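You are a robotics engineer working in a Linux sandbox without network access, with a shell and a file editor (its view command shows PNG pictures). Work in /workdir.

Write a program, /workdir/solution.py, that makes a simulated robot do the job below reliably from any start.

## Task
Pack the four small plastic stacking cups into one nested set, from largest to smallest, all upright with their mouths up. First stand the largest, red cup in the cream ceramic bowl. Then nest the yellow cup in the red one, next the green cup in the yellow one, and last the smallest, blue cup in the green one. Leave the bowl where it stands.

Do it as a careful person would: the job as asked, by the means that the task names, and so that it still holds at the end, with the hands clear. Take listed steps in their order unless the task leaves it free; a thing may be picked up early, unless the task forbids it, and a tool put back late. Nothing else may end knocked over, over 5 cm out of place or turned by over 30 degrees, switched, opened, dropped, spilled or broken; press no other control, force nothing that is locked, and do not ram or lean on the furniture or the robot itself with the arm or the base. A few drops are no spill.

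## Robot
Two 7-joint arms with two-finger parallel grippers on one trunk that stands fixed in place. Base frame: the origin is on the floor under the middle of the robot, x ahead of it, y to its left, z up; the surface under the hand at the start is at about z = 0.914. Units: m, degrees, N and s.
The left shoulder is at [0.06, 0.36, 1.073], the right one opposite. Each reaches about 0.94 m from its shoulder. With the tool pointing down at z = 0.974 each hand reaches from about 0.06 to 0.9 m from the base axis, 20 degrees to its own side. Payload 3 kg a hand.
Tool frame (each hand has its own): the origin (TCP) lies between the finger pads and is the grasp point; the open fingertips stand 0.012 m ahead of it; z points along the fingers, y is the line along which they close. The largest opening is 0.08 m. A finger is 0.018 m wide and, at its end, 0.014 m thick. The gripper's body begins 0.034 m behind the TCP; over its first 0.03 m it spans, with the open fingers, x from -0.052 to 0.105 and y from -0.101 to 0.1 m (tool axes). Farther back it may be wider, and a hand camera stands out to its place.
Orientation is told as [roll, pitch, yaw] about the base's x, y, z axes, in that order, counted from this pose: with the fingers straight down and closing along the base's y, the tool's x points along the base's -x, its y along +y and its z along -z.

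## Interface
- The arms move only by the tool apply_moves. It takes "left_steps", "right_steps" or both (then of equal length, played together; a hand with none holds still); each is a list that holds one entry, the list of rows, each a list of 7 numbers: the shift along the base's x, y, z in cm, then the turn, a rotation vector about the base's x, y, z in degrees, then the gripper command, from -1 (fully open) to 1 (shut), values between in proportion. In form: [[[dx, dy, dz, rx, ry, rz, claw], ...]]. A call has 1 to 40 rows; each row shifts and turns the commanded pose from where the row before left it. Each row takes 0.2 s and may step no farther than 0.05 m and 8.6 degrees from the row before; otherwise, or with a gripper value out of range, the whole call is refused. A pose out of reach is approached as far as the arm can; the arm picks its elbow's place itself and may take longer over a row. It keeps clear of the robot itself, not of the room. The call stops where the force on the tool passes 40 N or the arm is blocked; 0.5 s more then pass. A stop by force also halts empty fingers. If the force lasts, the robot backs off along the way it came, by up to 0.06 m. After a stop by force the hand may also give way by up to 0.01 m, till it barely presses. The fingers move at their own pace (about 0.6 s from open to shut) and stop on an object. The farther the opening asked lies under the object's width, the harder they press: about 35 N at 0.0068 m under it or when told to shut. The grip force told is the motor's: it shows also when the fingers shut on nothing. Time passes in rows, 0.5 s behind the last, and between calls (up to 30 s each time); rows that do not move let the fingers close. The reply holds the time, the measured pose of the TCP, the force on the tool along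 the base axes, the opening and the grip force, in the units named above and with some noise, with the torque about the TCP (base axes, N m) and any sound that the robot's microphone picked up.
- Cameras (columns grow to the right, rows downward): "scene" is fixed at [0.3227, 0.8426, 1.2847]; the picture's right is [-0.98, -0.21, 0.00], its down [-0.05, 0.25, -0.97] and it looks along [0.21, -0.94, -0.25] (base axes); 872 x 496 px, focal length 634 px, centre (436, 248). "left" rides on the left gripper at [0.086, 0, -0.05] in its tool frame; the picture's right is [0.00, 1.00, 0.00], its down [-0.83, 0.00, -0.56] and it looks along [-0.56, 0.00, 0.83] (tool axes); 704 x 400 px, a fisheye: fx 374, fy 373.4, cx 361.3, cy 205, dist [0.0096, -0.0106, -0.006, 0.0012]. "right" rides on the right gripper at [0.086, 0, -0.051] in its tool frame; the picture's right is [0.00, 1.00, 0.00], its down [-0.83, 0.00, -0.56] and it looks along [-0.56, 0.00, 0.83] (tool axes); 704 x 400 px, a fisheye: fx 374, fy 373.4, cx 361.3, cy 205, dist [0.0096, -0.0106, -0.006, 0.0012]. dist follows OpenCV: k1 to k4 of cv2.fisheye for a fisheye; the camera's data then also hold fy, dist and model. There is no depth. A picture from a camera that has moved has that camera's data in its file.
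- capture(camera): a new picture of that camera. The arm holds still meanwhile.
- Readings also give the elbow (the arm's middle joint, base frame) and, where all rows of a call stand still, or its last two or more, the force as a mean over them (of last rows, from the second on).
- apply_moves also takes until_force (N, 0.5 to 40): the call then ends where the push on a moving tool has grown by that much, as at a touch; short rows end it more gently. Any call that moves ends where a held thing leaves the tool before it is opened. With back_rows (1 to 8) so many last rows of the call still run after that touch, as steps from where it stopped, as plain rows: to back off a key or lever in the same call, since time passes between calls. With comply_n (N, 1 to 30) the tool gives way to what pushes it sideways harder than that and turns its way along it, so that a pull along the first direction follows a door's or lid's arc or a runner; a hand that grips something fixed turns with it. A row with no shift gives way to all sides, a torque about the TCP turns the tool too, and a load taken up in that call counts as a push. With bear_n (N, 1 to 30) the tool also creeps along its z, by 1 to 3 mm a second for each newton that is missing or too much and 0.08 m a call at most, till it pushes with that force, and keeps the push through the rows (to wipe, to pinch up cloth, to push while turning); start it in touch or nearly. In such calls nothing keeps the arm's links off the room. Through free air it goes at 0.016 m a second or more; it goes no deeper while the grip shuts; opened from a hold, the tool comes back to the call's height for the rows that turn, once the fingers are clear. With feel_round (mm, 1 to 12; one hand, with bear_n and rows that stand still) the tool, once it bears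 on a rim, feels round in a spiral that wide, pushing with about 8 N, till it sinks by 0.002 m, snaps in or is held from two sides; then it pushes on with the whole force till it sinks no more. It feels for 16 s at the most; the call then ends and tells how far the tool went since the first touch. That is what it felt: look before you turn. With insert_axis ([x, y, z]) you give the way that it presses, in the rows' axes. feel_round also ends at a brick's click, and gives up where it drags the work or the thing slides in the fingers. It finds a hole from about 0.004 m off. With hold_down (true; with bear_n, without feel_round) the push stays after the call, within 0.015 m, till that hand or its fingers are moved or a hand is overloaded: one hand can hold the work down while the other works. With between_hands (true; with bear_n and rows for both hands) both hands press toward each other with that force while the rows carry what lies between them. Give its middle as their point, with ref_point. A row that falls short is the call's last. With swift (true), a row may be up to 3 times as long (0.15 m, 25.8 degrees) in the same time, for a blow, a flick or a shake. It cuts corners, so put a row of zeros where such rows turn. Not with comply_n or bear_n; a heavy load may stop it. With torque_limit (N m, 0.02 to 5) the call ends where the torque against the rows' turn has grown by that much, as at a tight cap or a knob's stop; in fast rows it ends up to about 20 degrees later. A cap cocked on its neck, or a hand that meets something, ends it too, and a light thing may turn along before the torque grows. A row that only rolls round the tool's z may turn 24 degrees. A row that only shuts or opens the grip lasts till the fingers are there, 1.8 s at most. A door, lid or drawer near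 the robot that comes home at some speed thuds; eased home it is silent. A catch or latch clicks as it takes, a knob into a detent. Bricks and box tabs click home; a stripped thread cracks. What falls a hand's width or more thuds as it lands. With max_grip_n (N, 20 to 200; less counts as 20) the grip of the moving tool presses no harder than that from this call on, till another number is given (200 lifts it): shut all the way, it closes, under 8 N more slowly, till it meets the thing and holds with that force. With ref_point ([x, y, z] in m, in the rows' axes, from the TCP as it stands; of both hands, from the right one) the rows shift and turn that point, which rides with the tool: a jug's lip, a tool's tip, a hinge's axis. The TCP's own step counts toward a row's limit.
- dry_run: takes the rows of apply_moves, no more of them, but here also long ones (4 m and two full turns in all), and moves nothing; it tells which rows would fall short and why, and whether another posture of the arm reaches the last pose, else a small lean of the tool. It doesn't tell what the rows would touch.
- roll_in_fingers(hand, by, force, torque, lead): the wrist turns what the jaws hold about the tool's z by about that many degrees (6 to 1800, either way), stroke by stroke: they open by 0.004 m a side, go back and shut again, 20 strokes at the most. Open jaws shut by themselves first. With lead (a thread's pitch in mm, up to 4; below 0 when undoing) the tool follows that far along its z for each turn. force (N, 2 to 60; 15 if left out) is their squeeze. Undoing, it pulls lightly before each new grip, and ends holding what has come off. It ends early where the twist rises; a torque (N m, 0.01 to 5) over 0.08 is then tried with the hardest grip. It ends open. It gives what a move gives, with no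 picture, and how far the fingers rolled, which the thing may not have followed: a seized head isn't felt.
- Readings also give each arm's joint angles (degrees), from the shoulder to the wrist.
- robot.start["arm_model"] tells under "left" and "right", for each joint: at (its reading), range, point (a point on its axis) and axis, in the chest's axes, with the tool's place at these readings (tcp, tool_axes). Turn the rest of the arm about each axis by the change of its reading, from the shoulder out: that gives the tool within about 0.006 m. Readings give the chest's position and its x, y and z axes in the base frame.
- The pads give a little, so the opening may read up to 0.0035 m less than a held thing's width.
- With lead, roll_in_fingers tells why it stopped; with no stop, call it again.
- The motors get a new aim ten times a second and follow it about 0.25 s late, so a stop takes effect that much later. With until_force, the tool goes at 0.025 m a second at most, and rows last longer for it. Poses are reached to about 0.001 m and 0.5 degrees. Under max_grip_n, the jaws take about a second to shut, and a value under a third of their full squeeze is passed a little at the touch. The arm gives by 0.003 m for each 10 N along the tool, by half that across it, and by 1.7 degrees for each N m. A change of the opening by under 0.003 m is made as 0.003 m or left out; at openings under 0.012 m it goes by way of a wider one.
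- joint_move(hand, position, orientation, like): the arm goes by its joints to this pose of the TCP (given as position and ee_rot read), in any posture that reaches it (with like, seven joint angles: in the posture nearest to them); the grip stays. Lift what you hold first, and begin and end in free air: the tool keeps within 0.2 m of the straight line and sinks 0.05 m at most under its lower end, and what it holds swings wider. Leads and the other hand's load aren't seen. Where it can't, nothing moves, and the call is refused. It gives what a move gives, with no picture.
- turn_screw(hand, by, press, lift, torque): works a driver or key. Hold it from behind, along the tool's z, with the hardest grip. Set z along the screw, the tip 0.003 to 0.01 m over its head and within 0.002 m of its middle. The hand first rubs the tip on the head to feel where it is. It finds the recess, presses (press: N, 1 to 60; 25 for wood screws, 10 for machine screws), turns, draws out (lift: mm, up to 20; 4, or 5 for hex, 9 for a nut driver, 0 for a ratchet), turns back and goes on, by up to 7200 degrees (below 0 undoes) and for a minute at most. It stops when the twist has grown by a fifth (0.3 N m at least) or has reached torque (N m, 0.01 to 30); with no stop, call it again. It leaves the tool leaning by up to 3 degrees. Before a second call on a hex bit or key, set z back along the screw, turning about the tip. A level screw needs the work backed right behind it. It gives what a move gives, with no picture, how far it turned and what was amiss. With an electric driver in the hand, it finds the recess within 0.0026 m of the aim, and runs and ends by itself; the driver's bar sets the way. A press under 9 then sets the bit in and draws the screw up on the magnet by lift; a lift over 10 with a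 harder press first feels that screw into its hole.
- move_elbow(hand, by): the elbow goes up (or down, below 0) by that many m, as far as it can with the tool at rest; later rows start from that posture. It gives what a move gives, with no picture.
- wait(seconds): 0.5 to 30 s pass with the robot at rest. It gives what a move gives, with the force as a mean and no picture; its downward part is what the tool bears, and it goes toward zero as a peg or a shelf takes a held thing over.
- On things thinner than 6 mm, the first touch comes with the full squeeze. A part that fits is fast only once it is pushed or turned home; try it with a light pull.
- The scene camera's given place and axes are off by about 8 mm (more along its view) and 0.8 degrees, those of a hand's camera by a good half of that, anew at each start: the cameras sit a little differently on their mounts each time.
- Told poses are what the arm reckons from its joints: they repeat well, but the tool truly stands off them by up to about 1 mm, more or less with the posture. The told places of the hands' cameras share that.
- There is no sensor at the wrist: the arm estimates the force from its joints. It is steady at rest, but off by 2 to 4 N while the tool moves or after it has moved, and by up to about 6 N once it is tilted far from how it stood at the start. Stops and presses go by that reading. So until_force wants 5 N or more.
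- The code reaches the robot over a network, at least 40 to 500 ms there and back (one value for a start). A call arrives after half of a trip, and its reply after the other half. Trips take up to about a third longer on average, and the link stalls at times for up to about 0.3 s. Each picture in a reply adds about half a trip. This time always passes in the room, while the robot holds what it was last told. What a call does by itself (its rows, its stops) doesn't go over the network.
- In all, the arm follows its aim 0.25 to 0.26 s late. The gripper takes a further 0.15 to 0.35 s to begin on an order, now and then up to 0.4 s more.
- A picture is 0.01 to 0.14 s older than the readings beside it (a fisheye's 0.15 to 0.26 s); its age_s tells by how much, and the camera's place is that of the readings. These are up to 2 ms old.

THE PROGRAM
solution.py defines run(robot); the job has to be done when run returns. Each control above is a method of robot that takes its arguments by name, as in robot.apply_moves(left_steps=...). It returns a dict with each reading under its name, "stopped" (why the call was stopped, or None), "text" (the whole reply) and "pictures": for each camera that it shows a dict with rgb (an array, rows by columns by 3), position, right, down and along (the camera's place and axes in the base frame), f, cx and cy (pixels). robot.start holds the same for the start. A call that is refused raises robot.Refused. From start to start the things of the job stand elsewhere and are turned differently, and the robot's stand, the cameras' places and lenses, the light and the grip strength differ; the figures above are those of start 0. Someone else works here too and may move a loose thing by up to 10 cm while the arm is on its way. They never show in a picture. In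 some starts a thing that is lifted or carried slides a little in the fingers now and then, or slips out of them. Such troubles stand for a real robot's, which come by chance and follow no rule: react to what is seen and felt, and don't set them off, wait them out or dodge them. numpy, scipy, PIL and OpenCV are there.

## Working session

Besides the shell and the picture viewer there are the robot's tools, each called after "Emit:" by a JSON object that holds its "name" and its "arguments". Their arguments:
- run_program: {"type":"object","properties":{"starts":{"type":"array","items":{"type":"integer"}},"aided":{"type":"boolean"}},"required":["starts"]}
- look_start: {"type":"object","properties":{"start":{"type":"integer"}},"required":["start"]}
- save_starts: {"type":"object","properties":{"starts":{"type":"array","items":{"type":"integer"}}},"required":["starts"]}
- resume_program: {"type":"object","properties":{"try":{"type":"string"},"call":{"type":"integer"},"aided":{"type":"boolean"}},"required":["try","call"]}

Start 0 reads:
time_s: 0.0
left_position: [0.5612, 0.3121, 1.2214]
left_ee_rot: [0.0, 0.0, 0.0]
left_ft_force: [0.0, 0.0, 0.0]
left_torque: [0.0, 0.0, 0.0]
left_grip_width: 0.0799
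left_grip_force: 0.1
left_joint angles: [3.2, -10.4, 2.1, 108.2, 0.4, 82.2, 5.2]
left_elbow: [0.084, 0.3558, 1.399]
right_position: [0.6202, -0.1632, 1.2414]
right_ee_rot: [-0.1, -0.1, 0.0]
right_ft_force: [0.0, 0.0, 0.0]
right_torque: [0.0, 0.0, 0.0]
right_grip_width: 0.0799
right_grip_force: 0.0
right_joint angles: [14.6, 6.8, 5.2, 84.9, -0.7, 88.3, 19.8]
right_elbow: [0.1729, -0.3231, 1.377]
chest position: [0.0002, -0.0001, 1.073]
chest axes: [[1.0, 0.0004, 0.0], [-0.0004, 1.0, 0.0], [0.0, 0.0, 1.0]]
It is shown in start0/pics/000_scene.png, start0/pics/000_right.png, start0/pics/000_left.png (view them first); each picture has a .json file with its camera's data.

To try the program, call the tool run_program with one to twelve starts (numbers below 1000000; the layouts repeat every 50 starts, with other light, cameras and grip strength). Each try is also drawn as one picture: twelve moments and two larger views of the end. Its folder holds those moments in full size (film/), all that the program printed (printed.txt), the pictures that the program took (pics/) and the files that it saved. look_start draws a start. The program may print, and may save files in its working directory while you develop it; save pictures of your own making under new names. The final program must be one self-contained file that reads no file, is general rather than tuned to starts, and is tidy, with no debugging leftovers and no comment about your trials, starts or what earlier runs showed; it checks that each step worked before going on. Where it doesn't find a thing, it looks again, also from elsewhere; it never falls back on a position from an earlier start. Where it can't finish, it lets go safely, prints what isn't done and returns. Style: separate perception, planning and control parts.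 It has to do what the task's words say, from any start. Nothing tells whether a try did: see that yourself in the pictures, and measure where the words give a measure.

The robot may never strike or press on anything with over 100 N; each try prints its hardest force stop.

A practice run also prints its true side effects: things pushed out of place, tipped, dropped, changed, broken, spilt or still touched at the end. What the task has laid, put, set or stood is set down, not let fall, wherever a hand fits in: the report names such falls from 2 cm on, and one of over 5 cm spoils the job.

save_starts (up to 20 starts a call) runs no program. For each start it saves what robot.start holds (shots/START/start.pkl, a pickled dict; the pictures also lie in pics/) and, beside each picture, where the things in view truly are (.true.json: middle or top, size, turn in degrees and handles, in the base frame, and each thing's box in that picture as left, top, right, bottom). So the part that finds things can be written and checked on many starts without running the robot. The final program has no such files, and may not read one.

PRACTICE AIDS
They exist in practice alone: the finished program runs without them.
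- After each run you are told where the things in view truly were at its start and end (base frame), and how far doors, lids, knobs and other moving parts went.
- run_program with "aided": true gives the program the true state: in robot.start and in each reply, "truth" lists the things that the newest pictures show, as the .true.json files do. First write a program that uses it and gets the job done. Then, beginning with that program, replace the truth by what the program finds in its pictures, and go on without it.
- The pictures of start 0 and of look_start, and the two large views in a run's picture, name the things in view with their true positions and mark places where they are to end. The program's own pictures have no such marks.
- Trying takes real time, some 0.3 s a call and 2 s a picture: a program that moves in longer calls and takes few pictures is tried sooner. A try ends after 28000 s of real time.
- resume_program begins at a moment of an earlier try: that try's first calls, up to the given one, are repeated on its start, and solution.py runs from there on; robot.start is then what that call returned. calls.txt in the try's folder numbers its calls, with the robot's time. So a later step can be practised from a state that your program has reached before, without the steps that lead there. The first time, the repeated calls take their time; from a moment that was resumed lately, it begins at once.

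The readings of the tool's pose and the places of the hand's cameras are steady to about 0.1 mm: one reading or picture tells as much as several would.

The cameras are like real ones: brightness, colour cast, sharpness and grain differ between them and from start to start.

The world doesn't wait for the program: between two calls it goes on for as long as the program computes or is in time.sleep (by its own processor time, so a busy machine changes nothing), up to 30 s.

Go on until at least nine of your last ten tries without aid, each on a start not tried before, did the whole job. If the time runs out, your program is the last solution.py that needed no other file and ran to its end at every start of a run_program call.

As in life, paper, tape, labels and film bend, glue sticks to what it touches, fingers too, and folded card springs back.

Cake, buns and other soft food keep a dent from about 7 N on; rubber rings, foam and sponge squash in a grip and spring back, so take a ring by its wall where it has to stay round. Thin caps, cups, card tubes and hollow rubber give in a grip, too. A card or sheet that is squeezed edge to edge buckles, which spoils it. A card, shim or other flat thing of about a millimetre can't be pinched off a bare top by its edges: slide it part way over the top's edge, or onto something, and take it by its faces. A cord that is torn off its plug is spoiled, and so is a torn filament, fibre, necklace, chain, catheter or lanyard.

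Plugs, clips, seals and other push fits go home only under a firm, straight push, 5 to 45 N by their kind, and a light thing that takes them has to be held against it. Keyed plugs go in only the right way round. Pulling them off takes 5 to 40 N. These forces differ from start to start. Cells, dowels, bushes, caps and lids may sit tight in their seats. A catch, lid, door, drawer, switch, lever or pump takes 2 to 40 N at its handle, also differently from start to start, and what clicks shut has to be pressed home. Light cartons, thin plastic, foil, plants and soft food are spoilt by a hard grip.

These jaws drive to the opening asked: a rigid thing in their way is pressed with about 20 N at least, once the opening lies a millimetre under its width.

```bash
cd /workdir; ls -laR . | head -50; cat start0/pics/*.json; nproc; python3 -c "import cv2, numpy, scipy; print(cv2.__version__, numpy.__version__, scipy.__version__)"
```

```text
.:
total 16
drwxr-xr-x  4 agent agent 4096 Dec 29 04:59 .
drwxr-xr-x 22 root  root  4096 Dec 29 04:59 ..
drwxr-xr-x  2 agent agent 4096 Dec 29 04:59 pics
drwxr-xr-x  3 agent agent 4096 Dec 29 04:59 start0

./pics:
total 8
drwxr-xr-x 2 agent agent 4096 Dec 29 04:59 .
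drwxr-xr-x 4 agent agent 4096 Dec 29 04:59 ..

./start0:
total 12
drwxr-xr-x 3 agent agent 4096 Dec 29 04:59 .
drwxr-xr-x 4 agent agent 4096 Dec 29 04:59 ..
drwxr-xr-x 2 agent agent 4096 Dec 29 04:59 pics

./start0/pics:
total 1560
drwxr-xr-x 2 agent agent   4096 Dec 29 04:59 .
drwxr-xr-x 3 agent agent   4096 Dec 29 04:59 ..
-rw-r--r-- 1 agent agent    270 Jan  1  1970 000_left.json
-rw-r--r-- 1 agent agent 383771 Jan  1  1970 000_left.png
-rw-r--r-- 1 agent agent    270 Jan  1  1970 000_right.json
-rw-r--r-- 1 agent agent 407422 Jan  1  1970 000_right.png
-rw-r--r-- 1 agent agent    199 Jan  1  1970 000_scene.json
-rw-r--r-- 1 agent agent 779055 Jan  1  1970 000_scene.png
{"position": [0.4742, 0.3121, 1.2722], "right": [-0.0009, 1.0, 0.0025], "down": [0.827, -0.0007, 0.5623], "along": [0.5623, 0.0026, -0.827], "f": 374.0, "cx": 361.3, "cy": 205.0, "fy": 373.4, "dist": [0.0096, -0.0106, -0.006, 0.0012], "model": "fisheye", "age_s": 0.196}{"position": [0.5353, -0.164, 1.2917], "right": [0.0001, 1.0, 0.0004], "down": [0.8259, -0.0004, 0.5638], "along": [0.5638, 0.0003, -0.826], "f": 374.0, "cx": 361.3, "cy": 205.0, "fy": 373.4, "dist": [0.0096, -0.0106, -0.006, 0.0012], "model": "fisheye", "age_s": 0.222}{"position": [0.3227, 0.8426, 1.2847], "right": [-0.9771, -0.2129, 0.0], "down": [-0.0541, 0.2486, -0.9671], "along": [0.2059, -0.9449, -0.2544], "f": 634.0, "cx": 436.0, "cy": 248.0, "age_s": 0.125}2
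4.12.0 2.3.5 1.16.1
```

View /workdir/start0/pics/000_scene.png

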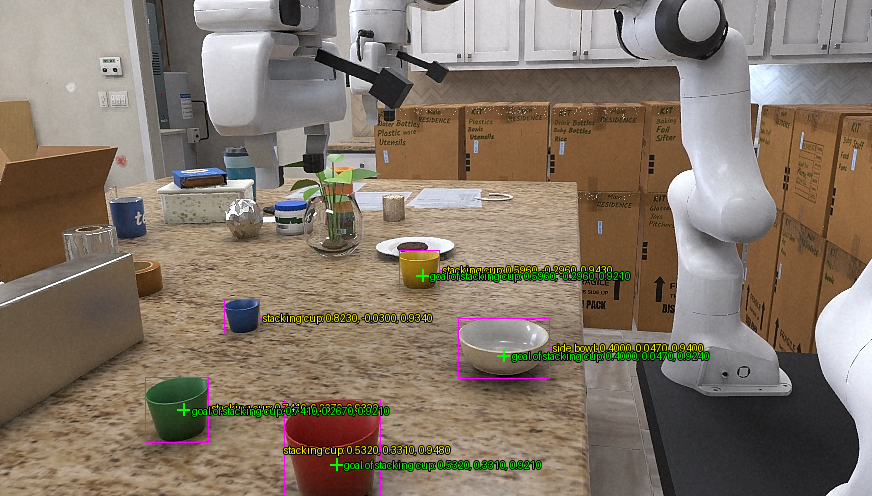

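View /workdir/start0/pics/000_right.png

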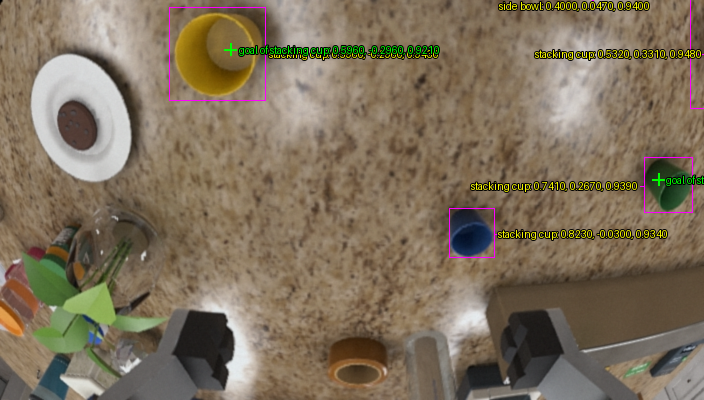

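View /workdir/start0/pics/000_left.png

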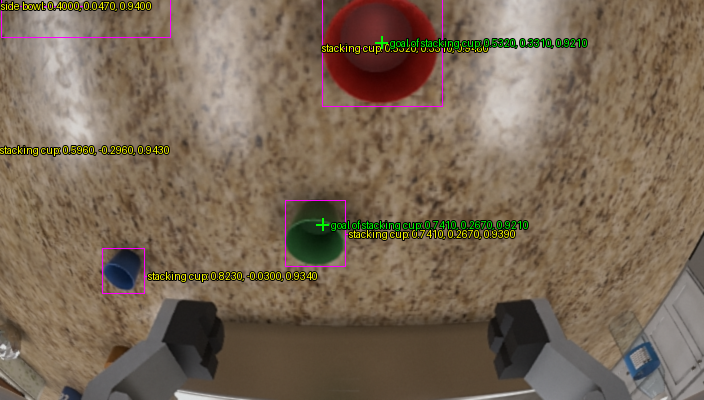

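Emit:
{"name": "save_starts", "arguments": {"starts": [0,1,2,3,4,5,6,7,8,9,10,11,12,13,14,15,16,17,18,19]}}

```text
shots/0: start.pkl, pics/000_scene.true.json, pics/000_right.true.json, pics/000_left.true.json
shots/1: start.pkl, pics/000_scene.true.json, pics/000_right.true.json, pics/000_left.true.json
shots/2: start.pkl, pics/000_scene.true.json, pics/000_right.true.json, pics/000_left.true.json
shots/3: start.pkl, pics/000_scene.true.json, pics/000_right.true.json, pics/000_left.true.json
shots/4: start.pkl, pics/000_scene.true.json, pics/000_right.true.json, pics/000_left.true.json
shots/5: start.pkl, pics/000_scene.true.json, pics/000_right.true.json, pics/000_left.true.json
shots/6: start.pkl, pics/000_scene.true.json, pics/000_right.true.json, pics/000_left.true.json
shots/7: start.pkl, pics/000_scene.true.json, pics/000_right.true.json, pics/000_left.true.json
shots/8: start.pkl, pics/000_scene.true.json, pics/000_right.true.json, pics/000_left.true.json
shots/9: start.pkl, pics/000_scene.true.json, pics/000_right.true.json, pics/000_left.true.json
shots/10: start.pkl, pics/000_scene.true.json, pics/000_right.true.json, pics/000_left.true.json
shots/11: start.pkl, pics/000_scene.true.json, pics/000_right.true.json, pics/000_left.true.json
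shots/12: start.pkl, pics/000_scene.true.json, pics/000_right.true.json, pics/000_left.true.json
shots/13: start.pkl, pics/000_scene.true.json, pics/000_right.true.json, pics/000_left.true.json
shots/14: start.pkl, pics/000_scene.true.json, pics/000_right.true.json, pics/000_left.true.json
shots/15: start.pkl, pics/000_scene.true.json, pics/000_right.true.json, pics/000_left.true.json
shots/16: start.pkl, pics/000_scene.true.json, pics/000_right.true.json, pics/000_left.true.json
shots/17: start.pkl, pics/000_scene.true.json, pics/000_right.true.json, pics/000_left.true.json
shots/18: start.pkl, pics/000_scene.true.json, pics/000_right.true.json, pics/000_left.true.json
shots/19: start.pkl, pics/000_scene.true.json, pics/000_right.true.json, pics/000_left.true.json
```

```bash
cd /workdir; ls -R shots/0; cat shots/0/pics/*.true.json; python3 -c "
import pickle
s=pickle.load(open('shots/0/start.pkl','rb'))
for k,v in s.items():
    if k=='pictures':
        for c,p in v.items(): print(c,{a:(b if a!='rgb' else b.shape) for a,b in p.items()})
    else: print(k,repr(v))
"
```

```text
shots/0:
pics
start.pkl

shots/0/pics:
000_left.json
000_left.png
000_left.true.json
000_right.json
000_right.png
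000_right.true.json
000_scene.json
000_scene.png
000_scene.true.json
{"time_s": 0.0, "things": [{"name": "stacking cup", "centre": [0.532, 0.331, 0.948], "size": [0.09, 0.086, 0.068], "yaw": 70.0, "tilt": 0, "foot_top_z": [0.914, 0.982], "box": [322, -6, 442, 106]}, {"name": "side bowl", "centre": [0.4, 0.047, 0.94], "size": [0.12, 0.117, 0.051], "yaw": -165.0, "tilt": 0, "foot_top_z": [0.914, 0.965], "box": [1, -145, 170, 37]}, {"name": "stacking cup", "centre": [0.596, -0.296, 0.943], "size": [0.078, 0.074, 0.059], "yaw": -91.0, "tilt": 0, "foot_top_z": [0.914, 0.973], "box": [-56, 116, -9, 181]}, {"name": "stacking cup", "centre": [0.741, 0.267, 0.939], "size": [0.066, 0.063, 0.05], "yaw": -106.0, "tilt": 0, "foot_top_z": [0.914, 0.964], "box": [285, 200, 345, 266]}, {"name": "stacking cup", "centre": [0.823, -0.03, 0.934], "size": [0.054, 0.051, 0.041], "yaw": -50.0, "tilt": 0, "foot_top_z": [0.914, 0.955], "box": [102, 248, 144, 293]}]}{"time_s": 0.0, "things": [{"name": "stacking cup", "centre": [0.532, 0.331, 0.948], "size": [0.09, 0.086, 0.068], "yaw": 70.0, "tilt": 0, "foot_top_z": [0.914, 0.982], "box": [690, -5, 771, 108]}, {"name": "side bowl", "centre": [0.4, 0.047, 0.94], "size": [0.12, 0.117, 0.051], "yaw": -165.0, "tilt": 0, "foot_top_z": [0.914, 0.965], "box": [499, -196, 687, -29]}, {"name": "stacking cup", "centre": [0.596, -0.296, 0.943], "size": [0.078, 0.074, 0.059], "yaw": -91.0, "tilt": 0, "foot_top_z": [0.914, 0.973], "box": [169, 7, 265, 100]}, {"name": "stacking cup", "centre": [0.741, 0.267, 0.939], "size": [0.066, 0.063, 0.05], "yaw": -106.0, "tilt": 0, "foot_top_z": [0.914, 0.964], "box": [644, 157, 692, 212]}, {"name": "stacking cup", "centre": [0.823, -0.03, 0.934], "size": [0.054, 0.051, 0.041], "yaw": -50.0, "tilt": 0, "foot_top_z": [0.914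, 0.955], "box": [449, 208, 494, 257]}]}{"time_s": 0.0, "things": [{"name": "stacking cup", "centre": [0.532, 0.331, 0.948], "size": [0.09, 0.086, 0.068], "yaw": 70.0, "tilt": 0, "foot_top_z": [0.914, 0.982], "box": [284, 399, 380, 496]}, {"name": "side bowl", "centre": [0.4, 0.047, 0.94], "size": [0.12, 0.117, 0.051], "yaw": -165.0, "tilt": 0, "foot_top_z": [0.914, 0.965], "box": [458, 318, 549, 378]}, {"name": "stacking cup", "centre": [0.596, -0.296, 0.943], "size": [0.078, 0.074, 0.059], "yaw": -91.0, "tilt": 0, "foot_top_z": [0.914, 0.973], "box": [399, 250, 439, 289]}, {"name": "stacking cup", "centre": [0.741, 0.267, 0.939], "size": [0.066, 0.063, 0.05], "yaw": -106.0, "tilt": 0, "foot_top_z": [0.914, 0.964], "box": [145, 377, 208, 442]}, {"name": "stacking cup", "centre": [0.823, -0.03, 0.934], "size": [0.054, 0.051, 0.041], "yaw": -50.0, "tilt": 0, "foot_top_z": [0.914, 0.955], "box": [224, 299, 259, 333]}]}stopped None
text 'time_s: 0.0\nleft_position: [0.5612, 0.3121, 1.2214]\nleft_ee_rot: [0.0, 0.0, 0.0]\nleft_ft_force: [0.0, 0.0, 0.0]\nleft_torque: [0.0, 0.0, 0.0]\nleft_grip_width: 0.0799\nleft_grip_force: 0.1\nleft_joint angles: [3.2, -10.4, 2.1, 108.2, 0.4, 82.2, 5.2]\nleft_elbow: [0.084, 0.3558, 1.399]\nright_position: [0.6202, -0.1632, 1.2414]\nright_ee_rot: [-0.1, -0.1, 0.0]\nright_ft_force: [0.0, 0.0, 0.0]\nright_torque: [0.0, 0.0, 0.0]\nright_grip_width: 0.0799\nright_grip_force: 0.0\nright_joint angles: [14.6, 6.8, 5.2, 84.9, -0.7, 88.3, 19.8]\nright_elbow: [0.1729, -0.3231, 1.377]\nchest position: [0.0002, -0.0001, 1.073]\nchest axes: [[1.0, 0.0004, 0.0], [-0.0004, 1.0, 0.0], [0.0, 0.0, 1.0]]'
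time_s 0.0
left_position [0.5612, 0.3121, 1.2214]
left_ee_rot [0.0, 0.0, 0.0]
left_ft_force [0.0, 0.0, 0.0]
left_torque [0.0, 0.0, 0.0]
left_grip_width 0.0799
left_grip_force 0.1
left_joint angles [3.2, -10.4, 2.1, 108.2, 0.4, 82.2, 5.2]
left_elbow [0.084, 0.3558, 1.399]
right_position [0.6202, -0.1632, 1.2414]
right_ee_rot [-0.1, -0.1, 0.0]
right_ft_force [0.0, 0.0, 0.0]
right_torque [0.0, 0.0, 0.0]
right_grip_width 0.0799
right_grip_force 0.0
right_joint angles [14.6, 6.8, 5.2, 84.9, -0.7, 88.3, 19.8]
right_elbow [0.1729, -0.3231, 1.377]
chest position [0.0002, -0.0001, 1.073]
chest axes [[1.0, 0.0004, 0.0], [-0.0004, 1.0, 0.0], [0.0, 0.0, 1.0]]
scene {'position': array([0.3227, 0.8426, 1.2847]), 'right': array([-0.9771, -0.2129,  0.    ]), 'down': array([-0.0541,  0.2486, -0.9671]), 'along': array([ 0.2059, -0.9449, -0.2544]), 'f': 634.0, 'cx': 436.0, 'cy': 248.0, 'age_s': 0.125, 'rgb': (496, 872, 3)}
right {'position': array([ 0.5353, -0.164 ,  1.2917]), 'right': array([1.e-04, 1.e+00, 4.e-04]), 'down': array([ 8.259e-01, -4.000e-04,  5.638e-01]), 'along': array([ 5.638e-01,  3.000e-04, -8.260e-01]), 'f': 374.0, 'cx': 361.3, 'cy': 205.0, 'fy': 373.4, 'dist': array([ 0.0096, -0.0106, -0.006 ,  0.0012]), 'model': 'fisheye', 'age_s': 0.222, 'rgb': (400, 704, 3)}
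left {'position': array([0.4742, 0.3121, 1.2722]), 'right': array([-9.0e-04,  1.0e+00,  2.5e-03]), 'down': array([ 8.270e-01, -7.000e-04,  5.623e-01]), 'along': array([ 0.5623,  0.0026, -0.827 ]), 'f': 374.0, 'cx': 361.3, 'cy': 205.0, 'fy': 373.4, 'dist': array([ 0.0096, -0.0106, -0.006 ,  0.0012]), 'model': 'fisheye', 'age_s': 0.196, 'rgb': (400, 704, 3)}
arm_model {'left': {'at': [3.16, -10.41, 2.11, 108.19, 0.35, 82.23, 5.22], 'range': [[-164.0, 164.0], [-99.0, 99.0], [-164.0, 164.0], [6.0, 174.0], [-164.0, 164.0], [-33.0, 179.0], [-209.0, 119.0]], 'point': [[0.06, 0.36, 0.0], [0.06, 0.36, 0.0], [0.003, 0.3631, 0.3108], [0.0838, 0.3556, 0.3257], [0.4738, 0.3197, 0.3554], [0.4738, 0.3197, 0.3554], [0.5614, 0.3118, 0.2484]], 'axis': [[0.0, 0.0, -1.0], [0.0551, 0.9985, 0.0], [0.1804, -0.01, -0.9835], [0.0913, 0.9958, 0.0067], [-0.9867, 0.0896, 0.1355], [0.0905, 0.9959, 0.0006], [0.0002, -0.0006, 1.0]], 'slides': [False, False, False, False, False, False, False], 'tcp': [0.5614, 0.3118, 0.1484], 'tool_axes': [[-1.0, -0.0005, 0.0002], [-0.0005, 1.0, 0.0006], [-0.0002, 0.0006, -1.0]]}, 'right': {'at': [14.59, 6.81, 5.2, 84.88, -0.71, 88.29, 19.81], 'range': [[-164.0, 164.0], [-99.0, 99.0], [-164.0, 164.0], [6.0, 174.0], [-164.0, 164.0], [-33.0, 179.0], [-209.0, 119.0]], 'point': [[0.06, -0.36, 0.0], [0.06, -0.36, 0.0], [0.0963, -0.3506, 0.3138], [0.1733, -0.3228, 0.304], [0.5371, -0.1929, 0.3753], [0.5371, -0.1929, 0.3753], [0.62, -0.1633, 0.2684]], 'axis': [[0.0, 0.0, 1.0], [-0.2519, 0.9678, 0.0], [0.1148, 0.0299, 0.9929], [-0.338, 0.9411, 0.0108], [0.9406, 0.3382, -0.029], [-0.3383, 0.941, -0.0017], [0.0013, -0.0013, -1.0]], 'slides': [False, False, False, False, False, False, False], 'tcp': [0.6202, -0.1634, 0.1684], 'tool_axes': [[-1.0, 0.0006, -0.0013], [0.0006, 1.0, -0.0013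], [0.0013, -0.0013, -1.0]]}}
```

Emit:
{"name": "save_starts", "arguments": {"starts": [20,21,22,23,24,25,26,27,28,29,30,31,32,33,34,35,36,37,38,39]}}

```text
shots/20: start.pkl, pics/000_scene.true.json, pics/000_right.true.json, pics/000_left.true.json
shots/21: start.pkl, pics/000_scene.true.json, pics/000_right.true.json, pics/000_left.true.json
shots/22: start.pkl, pics/000_scene.true.json, pics/000_right.true.json, pics/000_left.true.json
shots/23: start.pkl, pics/000_scene.true.json, pics/000_right.true.json, pics/000_left.true.json
shots/24: start.pkl, pics/000_scene.true.json, pics/000_right.true.json, pics/000_left.true.json
shots/25: start.pkl, pics/000_scene.true.json, pics/000_right.true.json, pics/000_left.true.json
shots/26: start.pkl, pics/000_scene.true.json, pics/000_right.true.json, pics/000_left.true.json
shots/27: start.pkl, pics/000_scene.true.json, pics/000_right.true.json, pics/000_left.true.json
shots/28: start.pkl, pics/000_scene.true.json, pics/000_right.true.json, pics/000_left.true.json
shots/29: start.pkl, pics/000_scene.true.json, pics/000_right.true.json, pics/000_left.true.json
shots/30: start.pkl, pics/000_scene.true.json, pics/000_right.true.json, pics/000_left.true.json
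shots/31: start.pkl, pics/000_scene.true.json, pics/000_right.true.json, pics/000_left.true.json
shots/32: start.pkl, pics/000_scene.true.json, pics/000_right.true.json, pics/000_left.true.json
shots/33: start.pkl, pics/000_scene.true.json, pics/000_right.true.json, pics/000_left.true.json
shots/34: start.pkl, pics/000_scene.true.json, pics/000_right.true.json, pics/000_left.true.json
shots/35: start.pkl, pics/000_scene.true.json, pics/000_right.true.json, pics/000_left.true.json
shots/36: start.pkl, pics/000_scene.true.json, pics/000_right.true.json, pics/000_left.true.json
shots/37: start.pkl, pics/000_scene.true.json, pics/000_right.true.json, pics/000_left.true.json
shots/38: start.pkl, pics/000_scene.true.json, pics/000_right.true.json, pics/000_left.true.json
shots/39: start.pkl, pics/000_scene.true.json, pics/000_right.true.json, pics/000_left.true.json
```

```bash
cd /workdir; cat > tab.py <<'E'
import pickle,json,glob,sys,numpy as np
for n in range(50):
    try: s=pickle.load(open(f'shots/{n}/start.pkl','rb'))
    except: continue
    T={}
    for c in ['scene','left','right']:
        for t in json.load(open(f'shots/{n}/pics/000_{c}.true.json'))['things']:
            T.setdefault((t['name'],tuple(t['centre'])),[t,''])[1]+=c[0]
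    print(n,'L',s['left_position'],s['left_ee_rot'],'R',s['right_position'],s['right_ee_rot'],'scene',s['pictures']['scene']['position'],s['pictures']['scene']['f'],s['chest position'])
    for k,(t,c) in sorted(T.items(),key=lambda kv:-kv[1][0]['size'][0]):
        print('    ',t['name'],t['centre'],t['size'],t['yaw'],t['tilt'],t['foot_top_z'],c)
E
python3 tab.py
```

```text
0 L [0.5612, 0.3121, 1.2214] [0.0, 0.0, 0.0] R [0.6202, -0.1632, 1.2414] [-0.1, -0.1, 0.0] scene [0.3227 0.8426 1.2847] 634.0 [0.0002, -0.0001, 1.073]
     side bowl [0.4, 0.047, 0.94] [0.12, 0.117, 0.051] -165.0 0 [0.914, 0.965] slr
     stacking cup [0.532, 0.331, 0.948] [0.09, 0.086, 0.068] 70.0 0 [0.914, 0.982] slr
     stacking cup [0.596, -0.296, 0.943] [0.078, 0.074, 0.059] -91.0 0 [0.914, 0.973] slr
     stacking cup [0.741, 0.267, 0.939] [0.066, 0.063, 0.05] -106.0 0 [0.914, 0.964] slr
     stacking cup [0.823, -0.03, 0.934] [0.054, 0.051, 0.041] -50.0 0 [0.914, 0.955] slr
1 L [0.5617, 0.2134, 1.292] [0.0, -0.1, 0.0] R [0.5703, -0.2165, 1.2112] [0.0, 0.0, 0.0] scene [0.9326 0.7228 1.2633] 631.7 [-0.0, 0.0001, 1.0729]
     side bowl [0.707, 0.013, 0.94] [0.12, 0.117, 0.051] -8.0 0 [0.914, 0.965] slr
     stacking cup [0.638, 0.193, 0.948] [0.09, 0.086, 0.068] -134.0 0 [0.914, 0.982] slr
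     stacking cup [0.477, -0.414, 0.943] [0.078, 0.074, 0.059] -167.0 0 [0.914, 0.973] slr
     stacking cup [0.872, 0.168, 0.939] [0.066, 0.063, 0.05] -111.0 0 [0.914, 0.964] slr
     stacking cup [0.623, -0.19, 0.934] [0.054, 0.051, 0.041] 106.0 0 [0.914, 0.955] slr
2 L [0.4968, 0.2251, 1.2165] [0.0, 0.0, 0.0] R [0.5287, -0.167, 1.2195] [0.0, 0.0, 0.0] scene [0.1543 0.7134 1.3676] 681.4 [0.0001, 0.0001, 1.0729]
     side bowl [0.678, 0.005, 0.94] [0.12, 0.117, 0.051] -124.0 0 [0.914, 0.965] slr
     stacking cup [0.466, 0.204, 0.948] [0.09, 0.086, 0.068] 4.0 0 [0.914, 0.982] slr
     stacking cup [0.505, -0.151, 0.943] [0.078, 0.074, 0.059] -63.0 0 [0.914, 0.973] slr
     stacking cup [0.685, 0.18, 0.939] [0.066, 0.063, 0.05] 109.0 0 [0.914, 0.964] slr
     stacking cup [0.846, 0.056, 0.934] [0.054, 0.051, 0.041] 24.0 0 [0.914, 0.955] slr
3 L [0.5587, 0.2824, 1.2259] [0.0, 0.0, 0.0] R [0.5649, -0.2563, 1.2948] [0.0, 0.0, 0.0] scene [ 0.7437 -0.8971  1.2819] 681.4 [-0.0002, -0.0002, 1.0729]
     side bowl [0.654, -0.005, 0.94] [0.12, 0.117, 0.051] -164.0 0 [0.914, 0.965] slr
     stacking cup [0.651, 0.145, 0.948] [0.09, 0.086, 0.068] -80.0 0 [0.914, 0.982] slr
     stacking cup [0.573, -0.354, 0.943] [0.078, 0.074, 0.059] -90.0 0 [0.914, 0.973] slr
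     stacking cup [0.765, 0.273, 0.939] [0.066, 0.063, 0.05] 33.0 0 [0.914, 0.964] slr
     stacking cup [0.87, -0.241, 0.934] [0.054, 0.051, 0.041] -124.0 0 [0.914, 0.955] slr
4 L [0.6327, 0.2709, 1.239] [0.0, 0.0, 0.0] R [0.544, -0.2412, 1.2166] [0.1, -0.1, 0.0] scene [ 0.932  -0.7088  1.2838] 681.4 [0.0002, -0.0003, 1.0731]
     paper plate [0.71, -0.475, 0.924] [0.18, 0.18, 0.02] 90.0 0 [0.914, 0.934] slr
     side bowl [0.574, -0.013, 0.94] [0.12, 0.117, 0.051] -22.0 0 [0.914, 0.965] slr
     stacking cup [0.566, 0.335, 0.948] [0.09, 0.086, 0.068] 100.0 0 [0.914, 0.982] slr
     stacking cup [0.585, -0.226, 0.943] [0.078, 0.074, 0.059] -131.0 0 [0.914, 0.973] slr
     chocolate cookie [0.718, -0.482, 0.924] [0.072, 0.072, 0.011] 90.0 0 [0.919, 0.93] slr
     stacking cup [0.784, -0.004, 0.939] [0.066, 0.063, 0.05] -43.0 0 [0.914, 0.964] slr
     stacking cup [0.827, 0.151, 0.934] [0.054, 0.051, 0.041] -155.0 0 [0.914, 0.955] slr
5 L [0.4688, 0.1254, 1.2817] [0.0, 0.0, 0.0] R [0.563, -0.3785, 1.2117] [0.0, 0.0, 0.0] scene [1.104  0.5201 1.3338] 631.2 [0.0, 0.0, 1.0729]
     side bowl [0.772, -0.085, 0.94] [0.12, 0.117, 0.051] -68.0 0 [0.914, 0.965] slr
     stacking cup [0.594, -0.118, 0.948] [0.09, 0.086, 0.068] -174.0 0 [0.914, 0.982] slr
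     stacking cup [0.646, -0.531, 0.943] [0.078, 0.074, 0.059] -157.0 0 [0.914, 0.973] slr
     stacking cup [0.761, 0.148, 0.939] [0.066, 0.063, 0.05] -18.0 0 [0.914, 0.964] slr
     stacking cup [0.904, -0.238, 0.934] [0.054, 0.051, 0.041] 54.0 0 [0.914, 0.955] slr
6 L [0.617, 0.1741, 1.2381] [0.0, 0.1, 0.0] R [0.5683, -0.2244, 1.2387] [0.0, -0.1, 0.1] scene [1.1518 0.5699 1.3021] 610.7 [-0.0001, -0.0, 1.073]
     side bowl [0.814, -0.215, 0.94] [0.12, 0.117, 0.051] 154.0 0 [0.914, 0.965] slr
     stacking cup [0.72, 0.176, 0.948] [0.09, 0.086, 0.068] 75.0 0 [0.914, 0.982] slr
     stacking cup [0.55, -0.227, 0.943] [0.078, 0.074, 0.059] 1.0 0 [0.914, 0.973] slr
     stacking cup [0.925, 0.129, 0.939] [0.066, 0.063, 0.05] -6.0 0 [0.914, 0.964] slr
     stacking cup [0.81, -0.353, 0.934] [0.054, 0.051, 0.041] 17.0 0 [0.914, 0.955] slr
7 L [0.462, 0.1488, 1.2824] [-0.1, 0.0, 0.0] R [0.6016, -0.2099, 1.2602] [0.0, 0.0, 0.0] scene [ 0.1537 -0.7763  1.242 ] 681.4 [0.0002, 0.0001, 1.0729]
     side bowl [0.359, -0.05, 0.94] [0.12, 0.117, 0.051] -43.0 0 [0.914, 0.965] slr
     stacking cup [0.613, 0.247, 0.948] [0.09, 0.086, 0.068] 63.0 0 [0.914, 0.982] slr
     stacking cup [0.571, -0.263, 0.943] [0.078, 0.074, 0.059] 141.0 0 [0.914, 0.973] slr
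     stacking cup [0.817, 0.037, 0.939] [0.066, 0.063, 0.05] 27.0 0 [0.914, 0.964] slr
     stacking cup [0.652, -0.062, 0.934] [0.054, 0.051, 0.041] 5.0 0 [0.914, 0.955] slr
8 L [0.4429, 0.2603, 1.2026] [0.0, 0.0, 0.0] R [0.4779, -0.0857, 1.238] [0.0, 0.0, 0.0] scene [0.7513 0.8231 1.4569] 601.9 [0.0001, 0.0002, 1.073]
     side bowl [0.744, 0.153, 0.94] [0.12, 0.117, 0.051] 88.0 0 [0.914, 0.965] slr
     stacking cup [0.621, 0.32, 0.948] [0.09, 0.086, 0.068] -50.0 0 [0.914, 0.982] slr
     stacking cup [0.555, -0.225, 0.943] [0.078, 0.074, 0.059] -65.0 0 [0.914, 0.973] slr
     stacking cup [0.755, 0.266, 0.939] [0.066, 0.063, 0.05] 92.0 0 [0.914, 0.964] slr
     stacking cup [0.631, -0.053, 0.934] [0.054, 0.051, 0.041] -175.0 0 [0.914, 0.955] slr
9 L [0.5793, 0.2555, 1.2272] [0.0, 0.0, 0.0] R [0.5422, -0.1862, 1.2184] [0.0, 0.1, 0.1] scene [ 0.1882 -0.753   1.4215] 681.4 [-0.0001, -0.0, 1.0731]Traceback (most recent call last):
  File "/workdir/tab.py", line 10, in <module>
    for k,(t,c) in sorted(T.items(),key=lambda kv:-kv[1][0]['size'][0]):
                   ~~~~~~^^^^^^^^^^^^^^^^^^^^^^^^^^^^^^^^^^^^^^^^^^^^^^
  File "/workdir/tab.py", line 10, in <lambda>
    for k,(t,c) in sorted(T.items(),key=lambda kv:-kv[1][0]['size'][0]):
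                                                   ~~~~~~~~^^^^^^^^
KeyError: 'size'
```

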